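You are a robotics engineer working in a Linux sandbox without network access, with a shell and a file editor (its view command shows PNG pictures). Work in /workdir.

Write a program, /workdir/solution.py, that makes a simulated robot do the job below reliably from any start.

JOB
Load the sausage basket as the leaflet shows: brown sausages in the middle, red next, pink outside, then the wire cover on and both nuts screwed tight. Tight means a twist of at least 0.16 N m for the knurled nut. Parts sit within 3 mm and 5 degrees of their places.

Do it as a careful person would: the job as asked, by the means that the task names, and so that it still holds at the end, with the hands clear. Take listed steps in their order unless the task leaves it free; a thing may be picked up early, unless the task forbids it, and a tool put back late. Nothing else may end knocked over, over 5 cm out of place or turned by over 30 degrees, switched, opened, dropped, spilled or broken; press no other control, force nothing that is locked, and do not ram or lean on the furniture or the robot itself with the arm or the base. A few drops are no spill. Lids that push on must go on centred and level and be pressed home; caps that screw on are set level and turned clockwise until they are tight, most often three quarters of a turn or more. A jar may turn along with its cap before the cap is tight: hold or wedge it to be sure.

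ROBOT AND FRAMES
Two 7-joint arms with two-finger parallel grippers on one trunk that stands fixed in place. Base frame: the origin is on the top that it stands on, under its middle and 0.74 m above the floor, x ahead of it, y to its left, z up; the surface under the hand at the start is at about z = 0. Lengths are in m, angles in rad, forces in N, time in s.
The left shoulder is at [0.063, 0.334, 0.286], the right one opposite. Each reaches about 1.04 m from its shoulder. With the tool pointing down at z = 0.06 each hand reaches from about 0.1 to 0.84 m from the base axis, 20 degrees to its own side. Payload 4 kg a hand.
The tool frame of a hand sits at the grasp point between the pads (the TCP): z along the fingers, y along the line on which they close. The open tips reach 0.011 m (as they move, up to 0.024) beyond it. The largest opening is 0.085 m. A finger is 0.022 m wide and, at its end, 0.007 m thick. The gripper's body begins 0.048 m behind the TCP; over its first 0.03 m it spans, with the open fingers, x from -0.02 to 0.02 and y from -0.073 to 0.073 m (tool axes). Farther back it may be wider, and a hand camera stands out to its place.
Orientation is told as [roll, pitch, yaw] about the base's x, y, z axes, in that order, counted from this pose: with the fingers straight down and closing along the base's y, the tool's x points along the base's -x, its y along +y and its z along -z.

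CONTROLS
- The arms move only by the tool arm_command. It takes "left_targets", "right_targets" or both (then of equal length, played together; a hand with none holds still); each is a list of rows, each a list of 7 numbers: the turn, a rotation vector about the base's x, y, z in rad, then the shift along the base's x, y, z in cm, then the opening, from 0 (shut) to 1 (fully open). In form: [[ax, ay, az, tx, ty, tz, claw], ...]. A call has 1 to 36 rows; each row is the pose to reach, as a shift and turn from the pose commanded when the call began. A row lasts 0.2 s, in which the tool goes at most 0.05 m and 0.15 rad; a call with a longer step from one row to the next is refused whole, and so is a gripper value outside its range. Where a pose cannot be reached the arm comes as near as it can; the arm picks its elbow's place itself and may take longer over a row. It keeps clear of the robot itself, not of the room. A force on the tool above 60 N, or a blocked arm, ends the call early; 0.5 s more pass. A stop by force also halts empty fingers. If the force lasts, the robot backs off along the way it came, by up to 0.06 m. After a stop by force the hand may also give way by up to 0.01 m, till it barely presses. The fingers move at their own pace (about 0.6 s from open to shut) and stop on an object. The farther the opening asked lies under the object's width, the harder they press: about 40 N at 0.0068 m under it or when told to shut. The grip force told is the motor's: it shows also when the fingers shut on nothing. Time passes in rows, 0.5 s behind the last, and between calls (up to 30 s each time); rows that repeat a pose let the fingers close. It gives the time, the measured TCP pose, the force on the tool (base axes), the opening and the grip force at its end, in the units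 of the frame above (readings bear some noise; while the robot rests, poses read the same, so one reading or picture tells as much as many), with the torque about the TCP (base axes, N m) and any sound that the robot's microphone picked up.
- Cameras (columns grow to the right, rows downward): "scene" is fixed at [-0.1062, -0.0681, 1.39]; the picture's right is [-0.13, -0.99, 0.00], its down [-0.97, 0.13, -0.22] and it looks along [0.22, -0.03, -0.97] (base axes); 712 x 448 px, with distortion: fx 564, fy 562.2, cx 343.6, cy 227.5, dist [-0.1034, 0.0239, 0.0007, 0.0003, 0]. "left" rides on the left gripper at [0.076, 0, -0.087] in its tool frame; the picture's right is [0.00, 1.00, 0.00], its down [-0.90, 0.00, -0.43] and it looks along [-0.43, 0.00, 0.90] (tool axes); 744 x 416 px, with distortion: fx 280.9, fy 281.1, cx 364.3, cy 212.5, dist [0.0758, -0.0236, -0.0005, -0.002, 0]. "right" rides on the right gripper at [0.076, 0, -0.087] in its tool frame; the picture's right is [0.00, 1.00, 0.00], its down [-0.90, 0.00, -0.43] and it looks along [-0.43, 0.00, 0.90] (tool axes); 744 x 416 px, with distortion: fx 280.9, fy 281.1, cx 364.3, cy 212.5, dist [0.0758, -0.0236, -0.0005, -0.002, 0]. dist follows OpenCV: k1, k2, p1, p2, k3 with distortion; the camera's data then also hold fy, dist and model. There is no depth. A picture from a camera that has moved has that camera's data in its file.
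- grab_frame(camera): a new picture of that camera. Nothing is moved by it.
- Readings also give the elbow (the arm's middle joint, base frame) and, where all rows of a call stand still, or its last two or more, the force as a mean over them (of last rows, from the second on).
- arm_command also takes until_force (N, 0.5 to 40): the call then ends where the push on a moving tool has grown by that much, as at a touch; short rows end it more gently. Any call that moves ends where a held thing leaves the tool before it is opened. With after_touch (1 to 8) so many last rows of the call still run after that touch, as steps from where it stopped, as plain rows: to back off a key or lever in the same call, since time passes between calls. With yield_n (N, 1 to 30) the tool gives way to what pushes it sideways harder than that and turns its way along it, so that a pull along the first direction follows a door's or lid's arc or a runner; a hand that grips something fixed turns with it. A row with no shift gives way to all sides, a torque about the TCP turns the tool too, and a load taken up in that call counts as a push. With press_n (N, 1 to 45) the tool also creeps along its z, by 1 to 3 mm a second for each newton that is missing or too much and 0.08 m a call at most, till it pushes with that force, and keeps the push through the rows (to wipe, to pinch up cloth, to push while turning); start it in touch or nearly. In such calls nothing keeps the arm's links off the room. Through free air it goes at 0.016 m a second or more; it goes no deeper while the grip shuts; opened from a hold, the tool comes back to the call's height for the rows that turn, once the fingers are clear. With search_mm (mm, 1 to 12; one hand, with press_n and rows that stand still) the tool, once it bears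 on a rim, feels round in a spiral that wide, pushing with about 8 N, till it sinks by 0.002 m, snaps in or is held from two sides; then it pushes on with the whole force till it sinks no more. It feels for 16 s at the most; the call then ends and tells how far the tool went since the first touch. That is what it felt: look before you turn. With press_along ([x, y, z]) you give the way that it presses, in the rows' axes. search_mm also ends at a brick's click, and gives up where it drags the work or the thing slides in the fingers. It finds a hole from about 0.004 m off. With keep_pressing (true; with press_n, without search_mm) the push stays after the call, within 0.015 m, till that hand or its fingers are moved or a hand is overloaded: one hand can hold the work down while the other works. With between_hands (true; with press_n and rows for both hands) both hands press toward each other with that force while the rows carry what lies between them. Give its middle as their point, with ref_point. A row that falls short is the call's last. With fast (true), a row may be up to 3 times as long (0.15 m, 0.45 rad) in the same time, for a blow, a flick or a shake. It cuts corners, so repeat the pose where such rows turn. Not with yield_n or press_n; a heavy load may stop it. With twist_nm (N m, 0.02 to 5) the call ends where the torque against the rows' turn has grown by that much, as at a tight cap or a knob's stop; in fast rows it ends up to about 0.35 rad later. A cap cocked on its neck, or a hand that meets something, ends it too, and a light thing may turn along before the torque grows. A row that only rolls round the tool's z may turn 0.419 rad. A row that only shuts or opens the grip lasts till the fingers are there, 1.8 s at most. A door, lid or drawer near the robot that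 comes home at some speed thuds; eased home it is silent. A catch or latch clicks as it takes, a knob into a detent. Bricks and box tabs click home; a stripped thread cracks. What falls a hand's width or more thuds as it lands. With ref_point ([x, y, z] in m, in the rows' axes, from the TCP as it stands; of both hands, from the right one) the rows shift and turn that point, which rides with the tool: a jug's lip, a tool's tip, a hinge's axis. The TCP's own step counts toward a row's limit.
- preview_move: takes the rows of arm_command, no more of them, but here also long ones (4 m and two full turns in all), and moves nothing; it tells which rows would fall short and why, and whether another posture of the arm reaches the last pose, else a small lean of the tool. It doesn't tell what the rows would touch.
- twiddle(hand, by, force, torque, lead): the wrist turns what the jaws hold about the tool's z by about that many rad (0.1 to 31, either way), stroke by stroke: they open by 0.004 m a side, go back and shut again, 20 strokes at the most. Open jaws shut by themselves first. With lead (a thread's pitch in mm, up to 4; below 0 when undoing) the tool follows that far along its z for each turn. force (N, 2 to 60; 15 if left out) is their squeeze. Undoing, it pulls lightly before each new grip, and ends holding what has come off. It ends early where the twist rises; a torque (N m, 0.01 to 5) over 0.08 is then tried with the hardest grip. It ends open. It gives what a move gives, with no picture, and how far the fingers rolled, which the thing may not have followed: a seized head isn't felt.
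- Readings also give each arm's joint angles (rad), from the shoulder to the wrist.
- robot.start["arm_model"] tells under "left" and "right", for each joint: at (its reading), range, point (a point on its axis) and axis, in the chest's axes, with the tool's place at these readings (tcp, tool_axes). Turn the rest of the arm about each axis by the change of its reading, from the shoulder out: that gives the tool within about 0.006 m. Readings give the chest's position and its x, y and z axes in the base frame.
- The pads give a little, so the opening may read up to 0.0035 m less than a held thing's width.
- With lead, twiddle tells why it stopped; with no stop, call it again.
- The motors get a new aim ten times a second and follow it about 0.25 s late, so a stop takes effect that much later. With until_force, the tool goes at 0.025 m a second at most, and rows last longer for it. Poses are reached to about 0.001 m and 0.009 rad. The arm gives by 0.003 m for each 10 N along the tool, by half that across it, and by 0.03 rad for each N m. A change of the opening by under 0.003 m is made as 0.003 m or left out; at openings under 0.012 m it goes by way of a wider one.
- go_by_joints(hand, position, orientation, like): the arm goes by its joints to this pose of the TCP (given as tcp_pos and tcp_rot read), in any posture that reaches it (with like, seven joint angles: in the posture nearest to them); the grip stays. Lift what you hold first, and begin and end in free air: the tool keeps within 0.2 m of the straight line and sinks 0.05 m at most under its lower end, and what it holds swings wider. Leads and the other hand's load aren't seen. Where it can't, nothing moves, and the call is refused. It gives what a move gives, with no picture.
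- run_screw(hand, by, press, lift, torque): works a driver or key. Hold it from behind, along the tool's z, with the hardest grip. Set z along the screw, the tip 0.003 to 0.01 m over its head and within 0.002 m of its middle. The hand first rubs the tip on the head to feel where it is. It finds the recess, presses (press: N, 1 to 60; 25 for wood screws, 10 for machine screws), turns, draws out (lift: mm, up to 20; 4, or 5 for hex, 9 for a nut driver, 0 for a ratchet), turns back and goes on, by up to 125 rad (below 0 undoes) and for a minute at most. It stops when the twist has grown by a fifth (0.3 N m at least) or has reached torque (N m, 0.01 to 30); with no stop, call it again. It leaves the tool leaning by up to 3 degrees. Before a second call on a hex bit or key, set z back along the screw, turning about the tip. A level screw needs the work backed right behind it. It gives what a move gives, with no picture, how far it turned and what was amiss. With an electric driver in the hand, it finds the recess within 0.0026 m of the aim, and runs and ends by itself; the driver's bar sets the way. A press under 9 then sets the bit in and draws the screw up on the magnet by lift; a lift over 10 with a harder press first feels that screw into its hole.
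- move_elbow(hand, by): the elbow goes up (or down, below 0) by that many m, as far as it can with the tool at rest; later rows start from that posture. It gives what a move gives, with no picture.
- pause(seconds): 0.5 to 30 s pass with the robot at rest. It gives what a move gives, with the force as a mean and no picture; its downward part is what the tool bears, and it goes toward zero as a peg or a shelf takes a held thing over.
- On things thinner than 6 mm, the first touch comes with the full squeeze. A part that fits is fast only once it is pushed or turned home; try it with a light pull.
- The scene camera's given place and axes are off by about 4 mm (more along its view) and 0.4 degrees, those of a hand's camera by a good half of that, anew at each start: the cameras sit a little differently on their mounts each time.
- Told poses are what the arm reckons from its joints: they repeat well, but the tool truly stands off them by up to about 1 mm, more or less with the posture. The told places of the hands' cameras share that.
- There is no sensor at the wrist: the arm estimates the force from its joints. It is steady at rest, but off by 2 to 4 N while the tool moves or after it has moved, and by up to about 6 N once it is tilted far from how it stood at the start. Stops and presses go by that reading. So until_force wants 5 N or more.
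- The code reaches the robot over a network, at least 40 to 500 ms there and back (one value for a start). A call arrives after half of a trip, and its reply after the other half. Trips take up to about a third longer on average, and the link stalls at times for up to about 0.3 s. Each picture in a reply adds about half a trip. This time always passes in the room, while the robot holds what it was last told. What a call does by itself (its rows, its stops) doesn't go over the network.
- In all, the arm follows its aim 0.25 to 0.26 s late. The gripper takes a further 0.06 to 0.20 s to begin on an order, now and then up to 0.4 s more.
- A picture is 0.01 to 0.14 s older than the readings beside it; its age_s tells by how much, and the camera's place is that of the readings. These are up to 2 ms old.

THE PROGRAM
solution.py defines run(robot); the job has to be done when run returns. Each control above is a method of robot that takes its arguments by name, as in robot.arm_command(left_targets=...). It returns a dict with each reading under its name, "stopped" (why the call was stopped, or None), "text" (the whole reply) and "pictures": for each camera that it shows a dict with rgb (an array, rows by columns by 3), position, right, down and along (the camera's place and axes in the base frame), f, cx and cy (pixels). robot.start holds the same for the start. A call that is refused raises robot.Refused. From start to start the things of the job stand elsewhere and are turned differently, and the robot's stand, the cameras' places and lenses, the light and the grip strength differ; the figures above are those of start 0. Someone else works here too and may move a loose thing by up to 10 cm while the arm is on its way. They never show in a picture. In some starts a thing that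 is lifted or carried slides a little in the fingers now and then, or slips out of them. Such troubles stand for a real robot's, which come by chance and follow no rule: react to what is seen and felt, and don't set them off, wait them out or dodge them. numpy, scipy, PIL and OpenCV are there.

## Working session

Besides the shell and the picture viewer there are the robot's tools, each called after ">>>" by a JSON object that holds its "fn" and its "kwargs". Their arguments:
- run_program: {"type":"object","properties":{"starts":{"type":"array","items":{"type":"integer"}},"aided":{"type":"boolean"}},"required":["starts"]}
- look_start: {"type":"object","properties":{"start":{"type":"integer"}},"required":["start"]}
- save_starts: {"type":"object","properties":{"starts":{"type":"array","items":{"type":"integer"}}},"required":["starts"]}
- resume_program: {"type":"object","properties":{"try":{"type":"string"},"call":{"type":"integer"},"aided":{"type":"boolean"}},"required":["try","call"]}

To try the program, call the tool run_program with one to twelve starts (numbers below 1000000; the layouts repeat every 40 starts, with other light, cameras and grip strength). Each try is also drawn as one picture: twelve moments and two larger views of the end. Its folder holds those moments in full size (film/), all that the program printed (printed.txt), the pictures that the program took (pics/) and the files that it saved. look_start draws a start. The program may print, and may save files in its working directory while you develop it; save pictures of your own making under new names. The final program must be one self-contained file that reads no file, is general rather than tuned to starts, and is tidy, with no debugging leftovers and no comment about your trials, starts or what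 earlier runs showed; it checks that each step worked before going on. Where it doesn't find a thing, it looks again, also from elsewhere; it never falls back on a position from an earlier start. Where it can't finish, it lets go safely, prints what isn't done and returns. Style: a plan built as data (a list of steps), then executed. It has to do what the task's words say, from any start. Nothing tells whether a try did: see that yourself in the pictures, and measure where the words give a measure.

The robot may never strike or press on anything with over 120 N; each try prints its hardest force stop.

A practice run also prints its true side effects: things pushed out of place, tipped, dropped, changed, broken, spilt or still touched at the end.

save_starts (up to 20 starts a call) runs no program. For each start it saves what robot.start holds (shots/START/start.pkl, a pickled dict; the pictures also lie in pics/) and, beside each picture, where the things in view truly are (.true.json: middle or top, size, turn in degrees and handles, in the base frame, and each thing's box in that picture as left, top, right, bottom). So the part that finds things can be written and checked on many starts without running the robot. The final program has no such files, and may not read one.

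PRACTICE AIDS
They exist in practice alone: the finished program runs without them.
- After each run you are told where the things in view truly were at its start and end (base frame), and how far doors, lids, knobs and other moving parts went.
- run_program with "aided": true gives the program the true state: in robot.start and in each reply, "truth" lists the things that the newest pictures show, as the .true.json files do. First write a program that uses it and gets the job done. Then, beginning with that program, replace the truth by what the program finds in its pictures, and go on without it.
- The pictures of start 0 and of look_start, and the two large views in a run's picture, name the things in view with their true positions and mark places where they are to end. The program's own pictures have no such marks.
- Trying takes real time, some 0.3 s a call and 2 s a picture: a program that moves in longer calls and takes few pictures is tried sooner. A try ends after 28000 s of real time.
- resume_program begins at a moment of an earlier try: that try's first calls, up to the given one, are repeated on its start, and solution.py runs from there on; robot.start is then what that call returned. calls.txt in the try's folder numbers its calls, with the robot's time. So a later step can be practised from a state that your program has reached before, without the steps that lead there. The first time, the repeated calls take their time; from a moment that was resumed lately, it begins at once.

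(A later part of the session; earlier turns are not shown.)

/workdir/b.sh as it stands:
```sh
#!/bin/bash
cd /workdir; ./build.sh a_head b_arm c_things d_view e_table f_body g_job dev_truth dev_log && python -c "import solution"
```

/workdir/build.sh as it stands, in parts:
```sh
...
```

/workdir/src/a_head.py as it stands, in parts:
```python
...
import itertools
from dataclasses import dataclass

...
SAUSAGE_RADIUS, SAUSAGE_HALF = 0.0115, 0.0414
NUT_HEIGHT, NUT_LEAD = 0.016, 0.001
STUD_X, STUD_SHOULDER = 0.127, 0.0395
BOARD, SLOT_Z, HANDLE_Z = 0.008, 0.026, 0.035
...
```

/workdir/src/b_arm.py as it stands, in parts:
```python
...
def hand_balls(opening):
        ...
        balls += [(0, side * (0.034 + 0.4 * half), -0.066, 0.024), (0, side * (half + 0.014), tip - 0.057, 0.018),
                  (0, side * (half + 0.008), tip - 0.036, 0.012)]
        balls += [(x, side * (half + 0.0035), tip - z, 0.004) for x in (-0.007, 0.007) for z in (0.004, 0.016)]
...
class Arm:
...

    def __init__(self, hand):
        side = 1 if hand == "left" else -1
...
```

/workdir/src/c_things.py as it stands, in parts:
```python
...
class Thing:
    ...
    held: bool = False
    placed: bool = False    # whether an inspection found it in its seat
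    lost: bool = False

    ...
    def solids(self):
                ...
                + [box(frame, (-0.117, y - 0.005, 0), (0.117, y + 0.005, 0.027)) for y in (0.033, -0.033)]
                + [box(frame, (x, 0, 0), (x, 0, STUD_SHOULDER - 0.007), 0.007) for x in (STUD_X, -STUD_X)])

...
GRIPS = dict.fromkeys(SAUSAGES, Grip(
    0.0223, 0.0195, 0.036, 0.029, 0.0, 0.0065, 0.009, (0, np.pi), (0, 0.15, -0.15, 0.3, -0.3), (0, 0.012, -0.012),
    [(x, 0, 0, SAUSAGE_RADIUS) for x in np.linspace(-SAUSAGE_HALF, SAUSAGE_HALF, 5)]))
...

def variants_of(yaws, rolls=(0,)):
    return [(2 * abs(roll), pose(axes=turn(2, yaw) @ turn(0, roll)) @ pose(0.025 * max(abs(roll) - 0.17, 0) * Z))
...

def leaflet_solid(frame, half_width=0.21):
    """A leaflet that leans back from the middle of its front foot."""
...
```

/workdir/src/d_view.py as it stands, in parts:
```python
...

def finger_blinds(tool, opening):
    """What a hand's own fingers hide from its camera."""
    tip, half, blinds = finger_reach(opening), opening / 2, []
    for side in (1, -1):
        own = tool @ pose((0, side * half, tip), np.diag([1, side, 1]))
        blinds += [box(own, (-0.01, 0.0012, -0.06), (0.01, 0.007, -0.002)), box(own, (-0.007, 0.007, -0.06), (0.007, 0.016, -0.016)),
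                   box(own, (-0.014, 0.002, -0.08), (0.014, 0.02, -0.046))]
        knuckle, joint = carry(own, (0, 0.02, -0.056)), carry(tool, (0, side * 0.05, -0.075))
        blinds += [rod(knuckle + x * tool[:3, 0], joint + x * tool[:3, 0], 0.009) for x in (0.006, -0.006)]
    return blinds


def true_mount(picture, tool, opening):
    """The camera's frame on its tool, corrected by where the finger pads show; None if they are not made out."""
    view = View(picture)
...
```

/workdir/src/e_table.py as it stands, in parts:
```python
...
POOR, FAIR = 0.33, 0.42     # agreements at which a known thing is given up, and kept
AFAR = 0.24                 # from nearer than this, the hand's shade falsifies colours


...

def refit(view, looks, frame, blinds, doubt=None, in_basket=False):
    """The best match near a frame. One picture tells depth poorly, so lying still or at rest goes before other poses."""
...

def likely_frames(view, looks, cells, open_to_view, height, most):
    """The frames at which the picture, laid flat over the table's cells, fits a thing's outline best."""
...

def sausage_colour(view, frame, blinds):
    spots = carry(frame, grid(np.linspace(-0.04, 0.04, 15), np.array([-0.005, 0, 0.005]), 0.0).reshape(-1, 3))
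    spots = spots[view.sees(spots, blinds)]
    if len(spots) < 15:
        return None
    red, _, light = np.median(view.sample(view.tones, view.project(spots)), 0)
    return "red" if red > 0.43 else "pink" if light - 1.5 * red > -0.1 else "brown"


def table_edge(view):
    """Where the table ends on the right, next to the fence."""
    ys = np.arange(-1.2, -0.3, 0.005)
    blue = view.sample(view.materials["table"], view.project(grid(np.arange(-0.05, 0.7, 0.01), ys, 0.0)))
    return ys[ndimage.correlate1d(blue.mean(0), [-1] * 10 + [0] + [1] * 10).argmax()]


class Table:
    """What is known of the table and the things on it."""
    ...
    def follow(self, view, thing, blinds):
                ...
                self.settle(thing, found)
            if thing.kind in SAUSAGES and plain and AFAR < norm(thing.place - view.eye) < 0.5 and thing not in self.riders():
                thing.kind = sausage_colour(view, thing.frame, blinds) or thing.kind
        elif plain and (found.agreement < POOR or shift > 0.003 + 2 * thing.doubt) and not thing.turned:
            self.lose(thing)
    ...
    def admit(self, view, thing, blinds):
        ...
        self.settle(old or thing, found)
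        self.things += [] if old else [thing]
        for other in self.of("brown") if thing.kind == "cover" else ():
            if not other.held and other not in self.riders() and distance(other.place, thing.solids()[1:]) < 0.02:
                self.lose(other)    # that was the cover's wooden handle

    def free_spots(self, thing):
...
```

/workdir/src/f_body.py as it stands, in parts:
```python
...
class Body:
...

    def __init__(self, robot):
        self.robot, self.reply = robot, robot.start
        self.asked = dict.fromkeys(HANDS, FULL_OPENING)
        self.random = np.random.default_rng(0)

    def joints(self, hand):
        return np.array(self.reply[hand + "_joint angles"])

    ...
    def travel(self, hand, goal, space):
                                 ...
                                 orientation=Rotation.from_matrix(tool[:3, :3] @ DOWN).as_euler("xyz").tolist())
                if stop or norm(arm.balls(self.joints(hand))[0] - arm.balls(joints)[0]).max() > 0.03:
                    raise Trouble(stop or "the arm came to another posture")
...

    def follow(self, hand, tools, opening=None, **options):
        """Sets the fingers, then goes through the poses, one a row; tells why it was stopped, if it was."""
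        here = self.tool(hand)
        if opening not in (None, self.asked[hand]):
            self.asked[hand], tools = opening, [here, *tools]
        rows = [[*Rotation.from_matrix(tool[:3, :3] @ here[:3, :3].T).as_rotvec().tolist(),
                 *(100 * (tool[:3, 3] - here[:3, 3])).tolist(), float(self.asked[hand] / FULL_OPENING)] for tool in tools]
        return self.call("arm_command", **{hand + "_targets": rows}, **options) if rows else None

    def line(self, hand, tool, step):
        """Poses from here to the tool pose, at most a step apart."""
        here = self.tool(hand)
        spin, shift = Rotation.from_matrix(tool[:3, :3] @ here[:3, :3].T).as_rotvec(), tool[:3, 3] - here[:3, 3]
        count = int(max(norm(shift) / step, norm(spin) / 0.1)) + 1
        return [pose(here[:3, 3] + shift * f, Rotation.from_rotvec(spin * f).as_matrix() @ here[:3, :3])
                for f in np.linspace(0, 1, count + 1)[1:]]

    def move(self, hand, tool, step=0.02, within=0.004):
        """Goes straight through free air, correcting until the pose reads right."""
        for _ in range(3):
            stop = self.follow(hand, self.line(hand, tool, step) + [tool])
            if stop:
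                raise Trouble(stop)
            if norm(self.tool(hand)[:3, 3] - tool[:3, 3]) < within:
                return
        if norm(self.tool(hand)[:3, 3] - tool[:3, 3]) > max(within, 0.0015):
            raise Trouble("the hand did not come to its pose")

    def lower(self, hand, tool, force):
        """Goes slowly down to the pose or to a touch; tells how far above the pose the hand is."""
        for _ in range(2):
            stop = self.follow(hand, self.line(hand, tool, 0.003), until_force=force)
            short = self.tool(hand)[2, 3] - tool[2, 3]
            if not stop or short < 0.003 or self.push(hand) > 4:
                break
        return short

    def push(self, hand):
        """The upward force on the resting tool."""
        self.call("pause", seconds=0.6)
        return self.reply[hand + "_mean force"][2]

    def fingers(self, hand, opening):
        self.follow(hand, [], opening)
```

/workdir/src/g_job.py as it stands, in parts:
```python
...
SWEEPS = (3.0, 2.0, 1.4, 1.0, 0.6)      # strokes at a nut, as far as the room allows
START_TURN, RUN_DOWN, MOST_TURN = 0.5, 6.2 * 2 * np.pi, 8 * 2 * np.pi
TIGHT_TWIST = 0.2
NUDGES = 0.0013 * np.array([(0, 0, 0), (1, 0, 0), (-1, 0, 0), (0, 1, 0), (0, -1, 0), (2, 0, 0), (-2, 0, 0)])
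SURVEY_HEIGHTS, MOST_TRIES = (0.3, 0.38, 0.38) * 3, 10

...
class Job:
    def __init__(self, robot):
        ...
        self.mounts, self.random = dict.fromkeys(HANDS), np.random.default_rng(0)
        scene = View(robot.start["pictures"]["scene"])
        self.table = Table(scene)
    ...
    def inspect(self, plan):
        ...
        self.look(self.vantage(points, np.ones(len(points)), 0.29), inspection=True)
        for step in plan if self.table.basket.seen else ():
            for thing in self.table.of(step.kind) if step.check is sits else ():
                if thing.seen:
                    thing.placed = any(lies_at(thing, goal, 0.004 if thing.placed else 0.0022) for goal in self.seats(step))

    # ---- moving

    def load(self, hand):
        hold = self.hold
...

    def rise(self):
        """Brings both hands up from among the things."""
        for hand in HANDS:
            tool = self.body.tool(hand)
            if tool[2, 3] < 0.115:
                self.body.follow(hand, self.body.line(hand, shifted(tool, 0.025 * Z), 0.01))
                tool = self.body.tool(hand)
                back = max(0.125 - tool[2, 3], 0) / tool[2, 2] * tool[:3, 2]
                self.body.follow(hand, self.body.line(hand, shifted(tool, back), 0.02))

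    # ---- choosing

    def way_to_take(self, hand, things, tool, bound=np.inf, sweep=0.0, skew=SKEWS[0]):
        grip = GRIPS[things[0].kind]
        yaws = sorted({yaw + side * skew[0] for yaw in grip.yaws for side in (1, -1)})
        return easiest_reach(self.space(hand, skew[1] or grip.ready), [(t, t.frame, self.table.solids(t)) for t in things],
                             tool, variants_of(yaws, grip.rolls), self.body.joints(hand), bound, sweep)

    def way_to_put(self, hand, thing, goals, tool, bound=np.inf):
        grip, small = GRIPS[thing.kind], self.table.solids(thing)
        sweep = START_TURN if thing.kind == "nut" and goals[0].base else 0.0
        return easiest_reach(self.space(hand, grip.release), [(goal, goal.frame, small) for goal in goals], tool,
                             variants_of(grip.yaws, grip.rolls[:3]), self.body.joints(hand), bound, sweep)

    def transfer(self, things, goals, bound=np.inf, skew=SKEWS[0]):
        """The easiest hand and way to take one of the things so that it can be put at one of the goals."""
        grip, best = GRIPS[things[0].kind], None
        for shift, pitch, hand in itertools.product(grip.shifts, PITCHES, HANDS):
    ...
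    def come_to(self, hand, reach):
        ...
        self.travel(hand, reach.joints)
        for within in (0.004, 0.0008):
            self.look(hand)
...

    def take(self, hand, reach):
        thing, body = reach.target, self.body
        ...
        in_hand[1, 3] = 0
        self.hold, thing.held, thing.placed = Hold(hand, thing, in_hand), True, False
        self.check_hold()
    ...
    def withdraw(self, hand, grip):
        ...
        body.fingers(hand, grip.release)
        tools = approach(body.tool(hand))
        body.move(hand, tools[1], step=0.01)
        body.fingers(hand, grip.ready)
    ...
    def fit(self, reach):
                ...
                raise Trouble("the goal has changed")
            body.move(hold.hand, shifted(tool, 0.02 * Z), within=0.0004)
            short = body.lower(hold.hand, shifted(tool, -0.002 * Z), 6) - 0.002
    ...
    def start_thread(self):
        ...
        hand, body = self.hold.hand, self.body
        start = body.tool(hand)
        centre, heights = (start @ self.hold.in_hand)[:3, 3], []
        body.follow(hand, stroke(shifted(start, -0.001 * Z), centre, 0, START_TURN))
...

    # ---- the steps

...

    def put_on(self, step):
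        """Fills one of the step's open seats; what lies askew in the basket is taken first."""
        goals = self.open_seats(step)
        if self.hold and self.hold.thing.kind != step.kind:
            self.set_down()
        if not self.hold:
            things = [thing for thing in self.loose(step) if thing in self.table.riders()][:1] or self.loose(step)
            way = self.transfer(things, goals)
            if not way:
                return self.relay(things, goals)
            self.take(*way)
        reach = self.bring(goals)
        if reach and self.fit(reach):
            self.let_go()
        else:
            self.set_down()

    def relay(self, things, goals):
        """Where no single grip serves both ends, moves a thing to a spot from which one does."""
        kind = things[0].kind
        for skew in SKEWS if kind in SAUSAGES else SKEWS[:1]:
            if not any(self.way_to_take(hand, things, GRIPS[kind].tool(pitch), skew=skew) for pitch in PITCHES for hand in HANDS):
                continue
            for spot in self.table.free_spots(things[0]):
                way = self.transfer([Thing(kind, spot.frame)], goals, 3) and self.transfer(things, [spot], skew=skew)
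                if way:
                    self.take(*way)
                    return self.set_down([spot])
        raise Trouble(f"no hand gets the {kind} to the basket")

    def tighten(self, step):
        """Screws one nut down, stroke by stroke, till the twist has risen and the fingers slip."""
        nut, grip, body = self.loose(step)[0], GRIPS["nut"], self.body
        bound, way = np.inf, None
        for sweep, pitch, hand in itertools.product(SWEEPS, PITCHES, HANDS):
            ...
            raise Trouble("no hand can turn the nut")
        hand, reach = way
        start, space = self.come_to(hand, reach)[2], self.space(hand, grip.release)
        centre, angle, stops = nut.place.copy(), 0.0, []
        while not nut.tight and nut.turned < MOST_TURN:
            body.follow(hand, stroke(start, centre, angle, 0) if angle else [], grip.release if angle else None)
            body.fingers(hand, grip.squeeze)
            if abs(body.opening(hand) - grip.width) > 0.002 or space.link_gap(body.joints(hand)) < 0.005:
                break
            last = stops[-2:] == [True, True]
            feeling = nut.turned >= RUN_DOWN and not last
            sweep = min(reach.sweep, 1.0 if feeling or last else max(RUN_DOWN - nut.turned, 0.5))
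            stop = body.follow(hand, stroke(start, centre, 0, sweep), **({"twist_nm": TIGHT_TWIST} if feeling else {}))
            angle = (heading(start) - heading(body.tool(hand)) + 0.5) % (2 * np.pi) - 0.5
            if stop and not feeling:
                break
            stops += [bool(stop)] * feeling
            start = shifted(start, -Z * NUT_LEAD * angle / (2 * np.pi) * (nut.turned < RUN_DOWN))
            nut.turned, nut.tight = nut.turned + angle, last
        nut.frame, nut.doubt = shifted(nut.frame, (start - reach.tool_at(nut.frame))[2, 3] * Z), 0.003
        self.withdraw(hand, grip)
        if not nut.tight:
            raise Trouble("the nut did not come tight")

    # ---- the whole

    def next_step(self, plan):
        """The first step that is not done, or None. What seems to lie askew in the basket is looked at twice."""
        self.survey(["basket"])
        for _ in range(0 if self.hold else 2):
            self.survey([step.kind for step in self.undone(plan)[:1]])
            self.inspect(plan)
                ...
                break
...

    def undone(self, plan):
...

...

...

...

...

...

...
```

View /workdir/tmp/g.png

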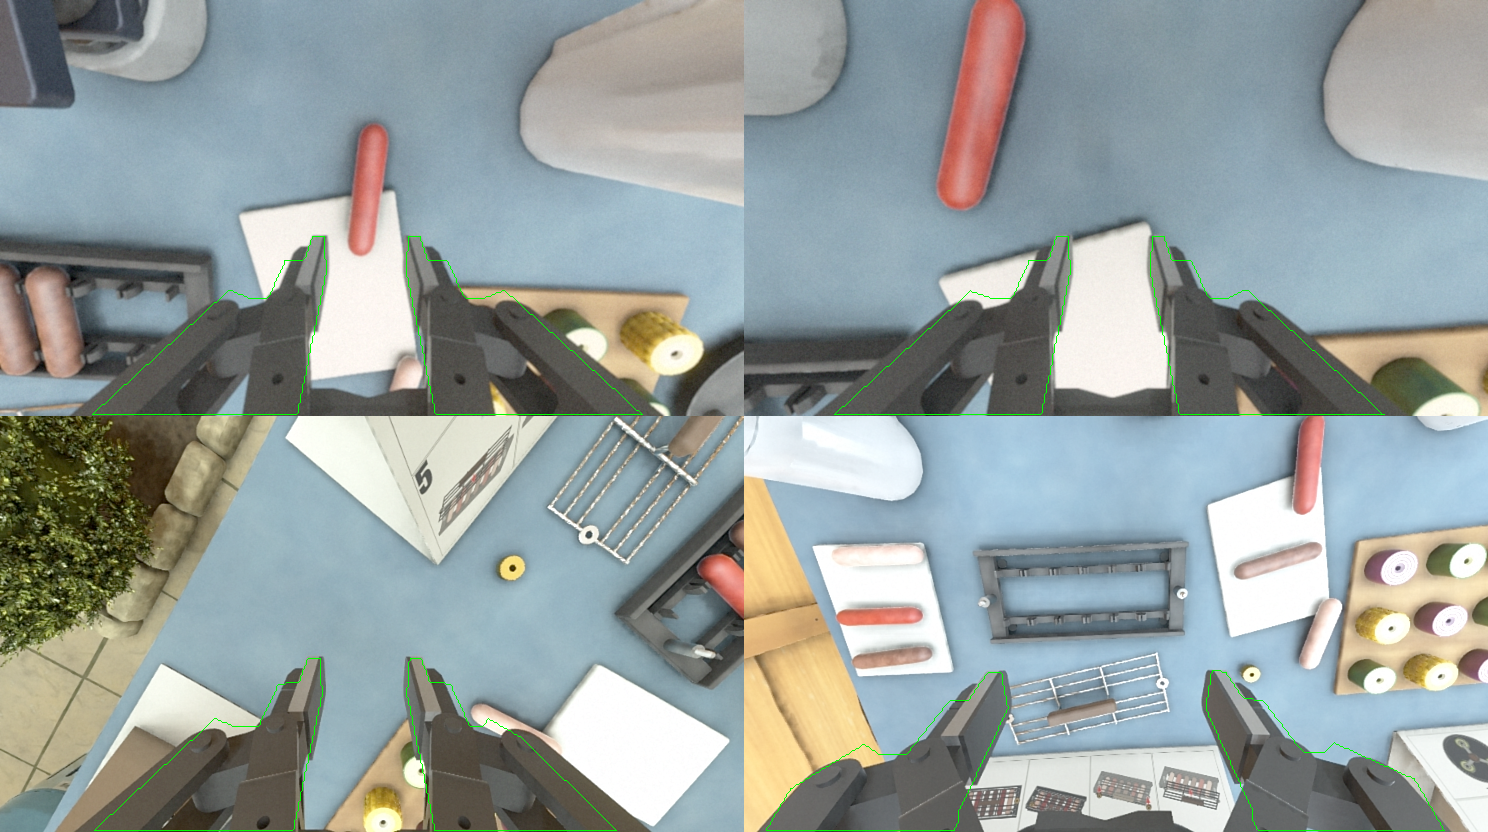

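```bash
cd /workdir; cp -r src src_bak4; cat > tmp/ed.py <<'E'
def sub(f,a,b,n=1):
    p=f'/workdir/src/{f}.py'; s=open(p).read(); assert s.count(a)>=1,(f,a); assert n==0 or s.count(a)==n,(f,a,s.count(a)); open(p,'w').write(s.replace(a,b))
def between(f,a,b,new):
    p=f'/workdir/src/{f}.py'; s=open(p).read(); i=s.index(a); j=s.index(b,i) if b else len(s); open(p,'w').write(s[:i]+new+s[j:])
E
cat > tmp/e1.py <<'E'
exec(open('/workdir/tmp/ed.py').read())
# shapes
sub('b_arm','''                  (0, side * (half + 0.008), tip - 0.036, 0.012)]''','''                  (0, side * (half + 0.008), tip - 0.036, 0.012), (0, side * (half + 0.008), tip - 0.023, 0.007)]''')
sub('c_things','''                + [box(frame, (x, 0, 0), (x, 0, STUD_SHOULDER - 0.007), 0.007) for x in (STUD_X, -STUD_X)])''',
'''                + [box(frame, (x, 0, 0), (x, 0, top - radius), radius)
                   for x in (STUD_X, -STUD_X) for top, radius in ((STUD_SHOULDER, 0.007), (STUD_TOP, 0.003))])''')
sub('a_head','STUD_X, STUD_SHOULDER = 0.127, 0.0395','STUD_X, STUD_SHOULDER, STUD_TOP = 0.127, 0.0395, 0.052')
sub('a_head','NUT_HEIGHT, NUT_LEAD = 0.016, 0.001','NUT_HEIGHT, NUT_LEAD, START_TURN = 0.016, 0.001, 0.5')
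sub('c_things','0.0223, 0.0195, 0.036, 0.029,','0.0223, 0.0195, 0.034, 0.029,')
sub('c_things','(0, 0.012, -0.012)','(0, 0.013, -0.013)')
between('c_things','def variants_of','def leaflet_solid','''def variants_of(yaws, rolls, fingers=None, floor=1.0):
    """The turns of a frame that serve alike, with their costs. Fingers (balls) are raised till they are above the floor."""
    variants = []
    for roll, yaw in itertools.product(rolls, yaws):
        axes = turn(2, yaw) @ turn(0, roll)
        lift = 0 if fingers is None else max((fingers[:, 3] - fingers[:, :3] @ axes[2]).max() - floor, 0)
        variants.append((3 * abs(roll) + 500 * lift, pose(lift * Z, axes)))
    return variants


''')
sub('c_things','''    placed: bool = False    # whether an inspection found it in its seat
''','''    placed: bool = False    # whether the inspections found it in its seat
    offsets: tuple = ()     # how far from its seat each of them saw it
    colours: tuple = ()     # what each clear look took a sausage for
''')
between('d_view','def finger_blinds','def true_mount','''def finger_blinds(tool, opening):
    """What a hand's own palm and fingers hide from its camera."""
    tip, half, blinds = finger_reach(opening), opening / 2, [box(tool, (-0.02, -0.04, -0.1), (0.02, 0.04, -0.05))]
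    for side in (1, -1):
        own = tool @ pose((0, side * half, tip), np.diag([1, side, 1]))
        blinds += [box(own, (-0.01, 0.0012, -0.06), (0.01, 0.007, -0.002)),
                   box(own, (-0.007, 0.007, -0.06), (0.007, 0.016, -0.016)),
                   box(own, (-0.014, 0.002, -0.08), (0.014, 0.02, -0.046))]
        knuckle, joint = carry(own, (0, 0.022, -0.056)), carry(tool, (0, side * 0.054, -0.075))
        blinds += [rod(knuckle + x * tool[:3, 0], joint + x * tool[:3, 0], 0.009) for x in (0.006, -0.006)]
    return blinds


''')
# finding
sub('e_table','''AFAR = 0.24                 # from nearer than this, the hand's shade falsifies colours
''','')
between('e_table','def refit(view','def likely_frames','''def unsupported(view, frame, half_length, blinds):
    """How ill the ground beside a thing agrees with its height: a low end needs bare table, a raised thing a board."""
    low = min(half_length * X, -half_length * X, key=lambda end: carry(frame, end)[2])
    raised = carry(frame, low)[2] > SAUSAGE_RADIUS + BOARD / 2 - 0.0035 * (not half_length)
    spots = carry(frame, low * (not raised) + np.outer((0.017, -0.017), Y)) * (1, 1, 0) + BOARD / 2 * Z
    blue = view.sample(view.materials["table"], view.project(spots))[view.sees(spots, blinds)]
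    return 0 if len(blue) < 2 else blue.min() if raised else 1 - blue.max()


def refit(view, looks, frame, blinds, doubt=None, in_basket=False):
    """The best match near a frame. One picture tells depth poorly, so lying still or at rest goes before other poses."""
    def fit(start, spread, reach):
        return match(view, looks.outline, looks.material, start, np.minimum(looks.spread, spread), blinds, reach)

    def merit(found):
        floating = looks.material in SAUSAGES and not in_basket and unsupported(view, found.frame, blinds)
        return found.agreement - 0.2 * abs(found.frame[2, 0]) - 0.1 * floating

    free = fit(frame, 1, looks.spread[0])
    if not free.share:
        return free
    slack = 0.0005 + 0.003 * norm(frame[:3, 3] - view.eye)
    options = [(free.agreement - (0.07 if in_basket else 0.15), free)]
    for height, lean in looks.seats if in_basket else looks.rests:
        if abs(height - free.frame[2, 3]) < 0.015:
            start = laid_level(view, free.frame, height) @ pose(axes=turn(1, lean))
            rest = fit(start, (1, 1, slack, 0.005, 0.005 + 0.3 * abs(lean), 1), 0.003)
            options.append((merit(rest) - 0.01 - 2 * abs(height - frame[2, 3]), rest))
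    if doubt:
        doubt = max(doubt, 0.001) + slack / 2
        still = fit(frame, (doubt, doubt, slack / 2, 0.005, 0.005, doubt / 0.15), 0.004)
        options.append((merit(still), Match(still.frame, still.share, still.agreement, free.doubt)))
    return max(options, key=lambda option: option[0])[1]


def refit_held(view, looks, frame, blinds):
    """The best match of a thing between the fingers, where it can only slide along the pads and swing."""
    def fit(start, slide, swing):
        spread = np.minimum(looks.spread, (slide, 0.0005, slide, 0.004, swing, 0.004))
        return match(view, looks.outline, looks.material, start, spread, blinds, 4 * slide)

    options = [(fit(frame, 0.0008, 0.004), 0), (fit(frame, 0.002, 0.004), 0.03), (fit(frame, 0.002, 0.15), 0.08)]
    if max(found.agreement for found, _ in options) < FAIR:
        options += [(fit(moved(frame, (x, 0, z, 0, swing, 0)), 0.003, 0.15), 0.15)
                    for x, z, swing in itertools.product((-0.024, -0.008, 0.008, 0.024), (0, -0.01), (0, 0.25, -0.25))]
    return max(options, key=lambda option: option[0].agreement - option[1])[0]


''')
between('e_table','def unsupported','def refit(view','''def unsupported(view, frame, blinds):
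    """How ill the ground beside a sausage agrees with its height: a low end needs bare table, a raised middle a board."""
    low = SAUSAGE_HALF * X * (1 if frame[2, 0] < 0 else -1)
    raised = carry(frame, low)[2] > SAUSAGE_RADIUS + BOARD / 2
    spots = carry(frame, np.outer((0.017, -0.017), Y) + (0 if raised else low)) * (1, 1, 0) + BOARD / 2 * Z
    blue = view.sample(view.materials["table"], view.project(spots))
    return view.sees(spots, blinds).all() * (blue.min() if raised else 1 - blue.max())


''')
between('e_table','def sausage_colour','def table_edge','''def sausage_colour(view, frame, blinds):
    """Red shows best on the side toward the camera; pink and brown differ in how light their top is."""
    eye, tones = carry(inverse(frame), view.eye), []
    for part in (1, 1 / 3):
        angles = part * np.arctan2(eye[1], eye[2]) + np.linspace(-0.5, 0.5, 7)
        spots = grid(np.linspace(-0.04, 0.04, 15), SAUSAGE_RADIUS * np.sin(angles), SAUSAGE_RADIUS * np.cos(angles))
        spots = carry(frame, spots[view.sees(carry(frame, spots), blinds)])
        if len(spots) < 50:
            return None
        tones.append(view.sample(view.tones, view.project(spots)))
    side, top = tones
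    if np.percentile(side[:, 0], 65) > 0.47:
        return "red"
    return "pink" if np.percentile(top[:, 2] - top[:, 0], 70) > 0.12 else "brown"


''')
sub('e_table','''            if thing.kind in SAUSAGES and plain and AFAR < norm(thing.place - view.eye) < 0.5 and thing not in self.riders():
                thing.kind = sausage_colour(view, thing.frame, blinds) or thing.kind
''','''            if thing.kind in SAUSAGES and plain and not thing.placed and unit(view.eye - thing.place)[2] > 0.6:
                thing.colours += (sausage_colour(view, thing.frame, blinds),)
                thing.kind = max((thing.kind, *SAUSAGES), key=thing.colours.count)
''')
sub('e_table','''        self.things += [] if old else [thing]
''','''        self.things += [] if old else [thing]
        if thing.kind == "nut" and self.in_basket(thing):
            on_stud = norm(abs(carry(inverse(self.basket.frame), thing.place)[:2]) - (STUD_X, 0)) < 0.004
            thing.turned = START_TURN if on_stud else None
''')
# body
between('f_body','    def __init__','    def joints','''    def __init__(self, robot):
        self.robot, self.reply = robot, robot.start
        self.aims = {hand: self.tool(hand) for hand in HANDS}     # the poses last commanded
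        self.asked = dict.fromkeys(HANDS, FULL_OPENING)
        self.random = np.random.default_rng(0)

''')
sub('f_body','''                if stop or norm(arm''','''                self.aims[hand] = self.tool(hand) if stop else tool
                if stop or norm(arm''')
between('f_body','    def follow','    def fingers','''    def follow(self, hand, tools, opening=None, **options):
        """Sets the fingers, then goes through the poses, one a row; tells why it was stopped, if it was."""
        here = self.aims[hand]
        if opening not in (None, self.asked[hand]):
            self.asked[hand], tools = opening, [here, *tools]
        if not tools:
            return None
        rows = [[*Rotation.from_matrix(tool[:3, :3] @ here[:3, :3].T).as_rotvec().tolist(),
                 *(100 * (tool[:3, 3] - here[:3, 3])).tolist(), float(self.asked[hand] / FULL_OPENING)] for tool in tools]
        stop = self.call("arm_command", **{hand + "_targets": rows}, **options)
        self.aims[hand] = self.tool(hand) if stop else tools[-1]
        return stop

    def line(self, hand, tool, step):
        """Poses from the one last commanded to the tool pose, at most a step apart."""
        here = self.aims[hand]
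        spin, shift = Rotation.from_matrix(tool[:3, :3] @ here[:3, :3].T).as_rotvec(), tool[:3, 3] - here[:3, 3]
        count = int(max(norm(shift) / step, norm(spin) / 0.1)) + 1
        return [pose(here[:3, 3] + shift * f, Rotation.from_rotvec(spin * f).as_matrix() @ here[:3, :3])
                for f in np.linspace(0, 1, count + 1)[1:]]

    def move(self, hand, tool, step=0.02):
        """Goes straight through free air, and corrects if the pose reads wrong."""
        for within in (0.0012, 0.0018, 0.003):
            stop = self.follow(hand, self.line(hand, tool, step) + [tool])
            if stop:
                raise Trouble(stop)
            if norm(self.tool(hand)[:3, 3] - tool[:3, 3]) < within:
                return
            self.aims[hand] = self.tool(hand)
        raise Trouble("the hand did not come to its pose")

    def lower(self, hand, tool, force):
        """Goes slowly down to the pose or to a touch; tells how far above the pose the hand is.

        The force reading wavers, so a stop far above the pose is only believed the second time.
        """
        for _ in range(2):
            stop = self.follow(hand, self.line(hand, tool, 0.003), until_force=force)
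            short = self.tool(hand)[2, 3] - tool[2, 3]
            if stop:
                self.aims[hand] = shifted(tool, short * Z)
            if not stop or short < 0.0035:
                break
        return short

''')
# job
sub('g_job','START_TURN, RUN_DOWN, MOST_TURN = 0.5, 6.2 * 2 * np.pi, 8 * 2 * np.pi','RUN_DOWN, MOST_TURN = 6.2 * 2 * np.pi, 8 * 2 * np.pi')
sub('g_job','''NUDGES = 0.0013 * np.array([(0, 0, 0), (1, 0, 0), (-1, 0, 0), (0, 1, 0), (0, -1, 0), (2, 0, 0), (-2, 0, 0)])
SURVEY_HEIGHTS, MOST_TRIES = (0.3, 0.38, 0.38) * 3, 10''','''NUDGES = 0.0011 * np.array([(0, 0, 0), (1, 0, 0), (-1, 0, 0), (0, 1, 0), (0, -1, 0), (2, 0, 0), (-2, 0, 0)])
LEEWAYS = (0.0013, 0.0018, 0.002)       # how far from its seat a thing may seem, in the mean of one, two or more looks
SURVEY_HEIGHTS, MOST_TRIES = (0.3, 0.38, 0.38) * 2, 10''')
between('g_job','        for step in plan if self.table.basket.seen','    # ---- moving','''        for step in plan if self.table.basket.seen else ():
            for thing in [thing for thing in self.table.of(step.kind) if thing.seen and step.check is sits]:
                offsets = tuple((thing.place - goal.frame[:3, 3])[:2] for goal in self.seats(step) if lies_at(thing, goal))
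                thing.offsets = offsets and thing.offsets + offsets
                leeway = LEEWAYS[:len(thing.offsets)]
                thing.placed = bool(offsets) and (thing.placed or norm(np.mean(thing.offsets, 0)) < leeway[-1])

''')
between('g_job','    def rise','    # ---- choosing','''    def rise(self):
        """Brings both hands up from among the things."""
        body = self.body
        for hand in HANDS:
            if body.tool(hand)[2, 3] < 0.115:
                near = shifted(body.tool(hand), 0.025 * Z)
                back = max(0.125 - near[2, 3], 0) / near[2, 2] * near[:3, 2]
                body.follow(hand, body.line(hand, near, 0.01))
                body.follow(hand, body.line(hand, shifted(near, back), 0.02))

''')
between('g_job','    def way_to_take','    def transfer','''    def way_to_take(self, hand, things, tool, bound=np.inf, sweep=0.0, skew=SKEWS[0]):
        grip = GRIPS[things[0].kind]
        yaws = sorted({yaw + side * skew[0] for yaw in grip.yaws for side in (1, -1)})
        fingers = hand_balls(skew[1] or grip.ready)
        fingers[:, :3] = carry(tool, fingers[:, :3])
        return easiest_reach(self.space(hand, skew[1] or grip.ready), [(t, t.frame, self.table.solids(t)) for t in things],
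                             tool, variants_of(yaws, grip.rolls, fingers, grip.floor), self.body.joints(hand), bound, sweep)

    def way_to_put(self, hand, thing, goals, tool, bound=np.inf):
        grip, small, on_basket = GRIPS[thing.kind], self.table.solids(thing), bool(goals[0].base)
        variants = variants_of(grip.yaws, grip.rolls[:3 if on_basket else 1])
        return easiest_reach(self.space(hand, grip.release), [(goal, goal.frame, small) for goal in goals], tool, variants,
                             self.body.joints(hand), bound, START_TURN if thing.kind == "nut" and on_basket else 0.0)

''')
between('g_job','        for within in (0.004, 0.0008):','    def take','''        for afar in (True, False):
            self.look(hand)
            if afar and not thing.seen and not thing.turned:
                self.table.lose(thing)
            tools = approach(reach.tool_at(thing.frame))
            if thing.lost or thing.kind != kind or apart(tools[2], planned):
                raise Trouble(f"the {kind} is not where it was")
            body.move(hand, tools[1])
        short = body.lower(hand, tools[2], 8)
        if short > 0.005:
            raise Trouble(f"something is in the fingers' way at the {kind}")
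        if short > 0.0011:      # the tips may bear on a board, which they would drag along as they shut
            body.follow(hand, [shifted(tools[2], (short + 0.001) * Z)])
        return tools

''')
sub('g_job','''        self.hold, thing.held, thing.placed = Hold(hand, thing, in_hand), True, False''','''        self.hold, thing.held, thing.placed, thing.offsets = Hold(hand, thing, in_hand), True, False, ()''')
sub('g_job','''        tools = approach(body.tool(hand))
        body.move(hand, tools[1], step=0.01)''','''        tools = approach(body.aims[hand])
        body.move(hand, tools[1], step=0.01)''')
sub('g_job','''body.move(hold.hand, shifted(tool, 0.02 * Z), within=0.0004)''','''body.move(hold.hand, shifted(tool, 0.02 * Z))''')
between('g_job','        start = body.tool(hand)\n        centre, heights','    # ---- the steps','''        start = body.aims[hand]
        centre, heights = (start @ self.hold.in_hand)[:3, 3], []
        body.follow(hand, stroke(shifted(start, -0.001 * Z), centre, 0, START_TURN))
        end = screwed(start, centre, START_TURN)
        for pull in (0.002, 0.0045):
            body.follow(hand, body.line(hand, shifted(end, pull * Z), 0.002))
            heights.append(body.tool(hand)[2, 3])
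        if heights[1] - heights[0] < 0.0013:
            self.hold.thing.turned = START_TURN
            body.follow(hand, [end])
            return True
        body.follow(hand, stroke(shifted(start, 0.0045 * Z), centre, START_TURN, 0))
        return False

''')
between('g_job','    def put_on','    def relay','''    def put_on(self, step):
        """Fills one of the step's open seats; what lies astray in the basket is taken first."""
        table, goals = self.table, self.open_seats(step)
        strays = [thing for thing in table.riders() if not (thing.placed or thing.turned or thing in table.pinned())]
        if self.hold and (self.hold.thing.kind != step.kind or strays):
            return self.set_down()
        if strays and strays[0].kind != step.kind:
            return self.clear_away(strays[0])
        if not self.hold:
            things = strays[:1] or self.loose(step)
            way = self.transfer(things, goals)
            if not way:
                return self.relay(things, goals)
            self.take(*way)
        reach = self.bring(goals)
        if reach and self.fit(reach):
            self.let_go()
        else:
            self.set_down()

    def clear_away(self, thing):
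        spots = self.table.free_spots(thing)
        way = spots and self.transfer([thing], spots)
        if not way:
            raise Trouble(f"no hand gets the stray {thing.kind} out of the basket")
        self.take(*way)
        self.set_down(spots)

''')
between('g_job','        hand, reach = way\n','    # ---- the whole','''        hand, reach = way
        start = self.come_to(hand, reach)[2]
        try:
            self.screw_down(hand, nut, start, reach.sweep)
        finally:
            self.withdraw(hand, grip)

    def screw_down(self, hand, nut, start, sweep):
        """Runs the nut down, feels twice in a row for the twist, and ends with a stroke in which the fingers slip."""
        body, grip, angle, stops = self.body, GRIPS["nut"], 0.0, 0
        space = self.space(hand, grip.release)
        while not nut.tight:
            if angle:
                body.follow(hand, stroke(start, nut.place, angle, 0), grip.release)
            body.fingers(hand, grip.squeeze)
            if abs(body.opening(hand) - grip.width) > 0.002:
                self.table.lose(nut)
                raise Trouble("the nut is not on its stud")
            if nut.turned > MOST_TURN or space.link_gap(body.joints(hand)) < 0.005:
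                raise Trouble("the nut did not come tight")
            running, feeling = nut.turned < RUN_DOWN, nut.turned >= RUN_DOWN and stops < 2
            angle = min(sweep, max(RUN_DOWN - nut.turned, 0.5) if running else 1.0)
            stop = body.follow(hand, stroke(start, nut.place, 0, angle), **{"twist_nm": TIGHT_TWIST} if feeling else {})
            if stop and not feeling:
                raise Trouble(stop)
            if stop:
                angle = wrap(heading(start) - heading(body.tool(hand)))
            if running:
                sunk = -NUT_LEAD * angle / (2 * np.pi) * Z
                start, nut.frame = shifted(start, sunk), shifted(nut.frame, sunk)
            nut.turned, nut.tight, stops = nut.turned + max(angle, 0.1), stops == 2, stops + 1 if stop else 0

''')
sub('g_job','''        """Screws one nut down, stroke by stroke, till the twist has risen and the fingers slip."""
        nut, grip, body = self.loose(step)[0], GRIPS["nut"], self.body
''','''        """Tightens one nut with the hand that has the most room to turn."""
        nut, grip = self.loose(step)[0], GRIPS["nut"]
''')
between('g_job','    def next_step','    def undone','''    def next_step(self, plan):
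        """The first step that is not done, or None. What seems to lie askew in the basket is looked at again."""
        self.survey(["basket"])
        for _ in () if self.hold else LEEWAYS:
            self.survey([step.kind for step in self.undone(plan)[:1]])
            self.inspect(plan)
            if self.table.basket.seen and all(thing.placed or thing.turned for thing in self.table.riders()):
                break
        steps = self.undone(plan)[:1]
        self.survey(["basket"] + [step.kind for step in steps if not self.hold])
        return steps[0] if steps else None

''')
between('g_job','    def recover','    def finish','''    def recover(self):
        """After a trouble: keeps what is well held, lets go of all else, and brings the hands up."""
        if self.hold and self.hold.thing.turned:
            attempt(self.let_go)
        if self.hold:
            attempt(self.check_hold)
        for hand in () if self.hold else HANDS:
            self.body.fingers(hand, max(self.body.asked[hand], GRIPS["nut"].release))
        self.rise()

''')
sub('g_job','''def lies_at(thing, goal, within):
    off = inverse(goal.frame) @ thing.frame
    return norm(off[:2, 3]) < within and''','''def lies_at(thing, goal):
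    off = inverse(goal.frame) @ thing.frame
    return norm(off[:2, 3]) < 0.004 and''')
sub('g_job','lies_at(thing, goal, 0.004)','lies_at(thing, goal)')
between('g_job','def run(robot)',None,'''def attempt(action, *arguments):
    """Tells whether the action went through without a trouble."""
    try:
        action(*arguments)
    except Trouble as trouble:
        print(trouble)
        return False
    return True


def run(robot):
    job = Job(robot)
    attempt(job.survey, LOOKS)
    while not job.done and job.tries[job.step] < MOST_TRIES:
        if not attempt(job.advance, PLAN):
            attempt(job.recover)
        job.tries[job.step] += 1
    attempt(job.finish)
    for step in job.undone(PLAN):
        print("Not done:", step.name)
''')
sub('g_job','''    def undone(self, plan):''','''    def advance(self, plan):
        """Makes one try at the first step that is not done."""
        self.step = self.next_step(plan)
        self.done = self.step is None
        if self.step:
            self.step.action(self, self.step)

    def undone(self, plan):''')
sub('g_job','''        scene = View(robot.start''','''        self.step, self.tries, self.done = None, Counter(), False
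        scene = View(robot.start''')
sub('a_head','from dataclasses','from collections import Counter\nfrom dataclasses')
E
python tmp/e1.py && ./b.sh && grep -n "push" src/[a-g]_*.py
```

```text
(no output)
```

```bash
cd /workdir; cat > tmp/e2.py <<'E'
exec(open('/workdir/tmp/ed.py').read())
sub('g_job','for pull in (0.002, 0.0045):','for pull in (0.001, 0.004):')
sub('g_job','heights[0] < 0.0013','heights[0] < 0.0015')
sub('g_job','shifted(start, 0.0045 * Z)','shifted(start, 0.004 * Z)')
E
python tmp/e2.py && ./b.sh
```

```text
(no output)
```

>>> {"fn": "run_program", "kwargs": {"starts": [0,4,23], "aided": true}}

```text
start 0: the program ran to its end; ended at 882 s after 368 calls; force stops 0; side effects: none; picture: runs/027_start0/film.png
truly, at the start (base frame, m): sausage basket middle [0.245, -0.111, 0.026], turned -94.0 degrees; pork sausage middle [0.338, 0.205, 0.016], turned 81.0 degrees; chorizo sausage middle [0.125, 0.166, 0.019], turned 85.0 degrees; beef sausage middle [0.229, 0.14, 0.02], turned 11.0 degrees; beef sausage middle [0.305, -0.39, 0.02], turned 1.0 degrees; chorizo sausage middle [0.245, -0.386, 0.02], turned -4.0 degrees; pork sausage middle [0.169, -0.361, 0.02], turned 177.0 degrees; wire cover middle [0.416, -0.137, 0.022], turned -82.0 degrees; knurled nut middle [0.391, 0.118, 0.008], turned 122.0 degrees; knurled nut middle [0.418, -0.34, 0.008], turned -72.0 degrees; leaflet middle [0.607, -0.143, 0.133], turned -93.0 degrees; meat board middle [0.245, -0.386, 0.004], turned -94.0 degrees
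truly, at the end (base frame, m): sausage basket middle [0.245, -0.111, 0.026], turned -93.0 degrees; pork sausage middle [0.251, -0.017, 0.026], turned 87.0 degrees; chorizo sausage middle [0.248, -0.054, 0.026], turned 87.0 degrees; beef sausage middle [0.247, -0.093, 0.026], turned 87.0 degrees; beef sausage middle [0.244, -0.131, 0.026], turned -93.0 degrees; chorizo sausage middle [0.242, -0.167, 0.026], turned -93.0 degrees; pork sausage middle [0.239, -0.206, 0.026], turned 87.0 degrees; wire cover middle [0.244, -0.111, 0.061], turned -94.0 degrees; knurled nut middle [0.253, 0.016, 0.051], turned 103.0 degrees; knurled nut middle [0.237, -0.238, 0.051], turned -160.0 degrees
[882s] looks 57 cpu 47

start 4: the program ran to its end; ended at 1034 s after 447 calls; force stops 0; side effects: none; picture: runs/027_start4/film.png
truly, at the start (base frame, m): sausage basket middle [0.211, -0.408, 0.026], turned -95.0 degrees; pork sausage middle [0.288, -0.114, 0.016], turned -83.0 degrees; chorizo sausage middle [0.051, -0.156, 0.017], turned 60.0 degrees; beef sausage middle [0.163, -0.167, 0.02], turned 4.0 degrees; beef sausage middle [0.217, -0.656, 0.02], turned -1.0 degrees; chorizo sausage middle [0.157, -0.649, 0.02], turned -6.0 degrees; pork sausage middle [0.07, -0.662, 0.02], turned 6.0 degrees; wire cover middle [0.364, -0.45, 0.022], turned -89.0 degrees; knurled nut middle [0.407, -0.253, 0.008], turned -48.0 degrees; knurled nut middle [0.052, -0.406, 0.008], turned 168.0 degrees; courgette slice middle [0.356, -0.022, 0.022], turned -130.0 degrees; corn wheel middle [0.356, 0.053, 0.023], turned -170.0 degrees; meat board middle [0.157, -0.649, 0.004], turned -96.0 degrees; leaflet middle [0.564, 0.255, 0.133], turned -90.0 degrees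; onion slice middle [0.356, 0.128, 0.02], turned 150.0 degrees; corn wheel middle [0.28, -0.022, 0.023], turned 110.0 degrees
truly, at the end (base frame, m): sausage basket middle [0.21, -0.408, 0.026], turned -95.0 degrees; pork sausage middle [0.202, -0.503, 0.026], turned -95.0 degrees; chorizo sausage middle [0.214, -0.352, 0.026], turned 85.0 degrees; beef sausage middle [0.209, -0.427, 0.026], turned -95.0 degrees; beef sausage middle [0.212, -0.39, 0.026], turned -95.0 degrees; chorizo sausage middle [0.206, -0.464, 0.026], turned -95.0 degrees; pork sausage middle [0.219, -0.314, 0.026], turned 85.0 degrees; wire cover middle [0.21, -0.407, 0.061], turned -95.0 degrees; knurled nut middle [0.222, -0.282, 0.051], turned -138.0 degrees; knurled nut middle [0.199, -0.535, 0.051], turned -74.0 degrees
[303s] relay pink
[324s] set_down pink
[368s] the pink is not where it was
[1034s] looks 67 cpu 58

start 23: the program ran to its end; ended at 1015 s after 429 calls; force stops 0; side effects: none; picture: runs/027_start23/film.png
truly, at the start (base frame, m): sausage basket middle [0.221, -0.265, 0.026], turned -96.0 degrees; pork sausage middle [0.427, 0.013, 0.012], turned -104.0 degrees; chorizo sausage middle [0.136, 0.086, 0.016], turned -14.0 degrees; beef sausage middle [0.217, -0.006, 0.02], turned 3.0 degrees; beef sausage middle [0.449, -0.449, 0.012], turned -113.0 degrees; chorizo sausage middle [0.294, -0.538, 0.02], turned 88.0 degrees; pork sausage middle [0.028, -0.488, 0.012], turned -170.0 degrees; wire cover middle [0.37, -0.253, 0.022], turned -91.0 degrees; knurled nut middle [0.403, -0.066, 0.008], turned 73.0 degrees; knurled nut middle [0.469, -0.55, 0.008], turned 147.0 degrees; meat board middle [0.285, -0.508, 0.004], turned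 -90.0 degrees; corn wheel middle [0.33, 0.128, 0.023], turned 110.0 degrees; courgette slice middle [0.406, 0.128, 0.022], turned -130.0 degrees; meat board middle [0.217, -0.006, 0.004], turned -87.0 degrees; leaflet middle [0.614, -0.27, 0.133], turned -90.0 degrees; onion slice middle [0.254, 0.128, 0.02], turned -10.0 degrees
truly, at the end (base frame, m): sausage basket middle [0.241, -0.248, 0.026], turned -86.0 degrees; pork sausage middle [0.236, -0.153, 0.026], turned 93.0 degrees; chorizo sausage middle [0.238, -0.191, 0.026], turned 94.0 degrees; beef sausage middle [0.241, -0.23, 0.026], turned 93.0 degrees; beef sausage middle [0.244, -0.268, 0.026], turned -87.0 degrees; chorizo sausage middle [0.246, -0.305, 0.026], turned 93.0 degrees; pork sausage middle [0.25, -0.343, 0.026], turned -86.0 degrees; wire cover middle [0.241, -0.248, 0.061], turned -86.0 degrees; knurled nut middle [0.234, -0.122, 0.051], turned 54.0 degrees; knurled nut middle [0.249, -0.375, 0.051], turned 19.0 degrees
[332s] relay pink
[366s] set_down pink
[366s] no clear way for the arm
[366s] set_down pink
[583s] the basket is not where it was
[588s] stopped (right hand): the held thing left the tool; the commanded pose is now the measured one
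[590s] the nut is not in the fingers
[1014s] looks 62 cpu 56
```

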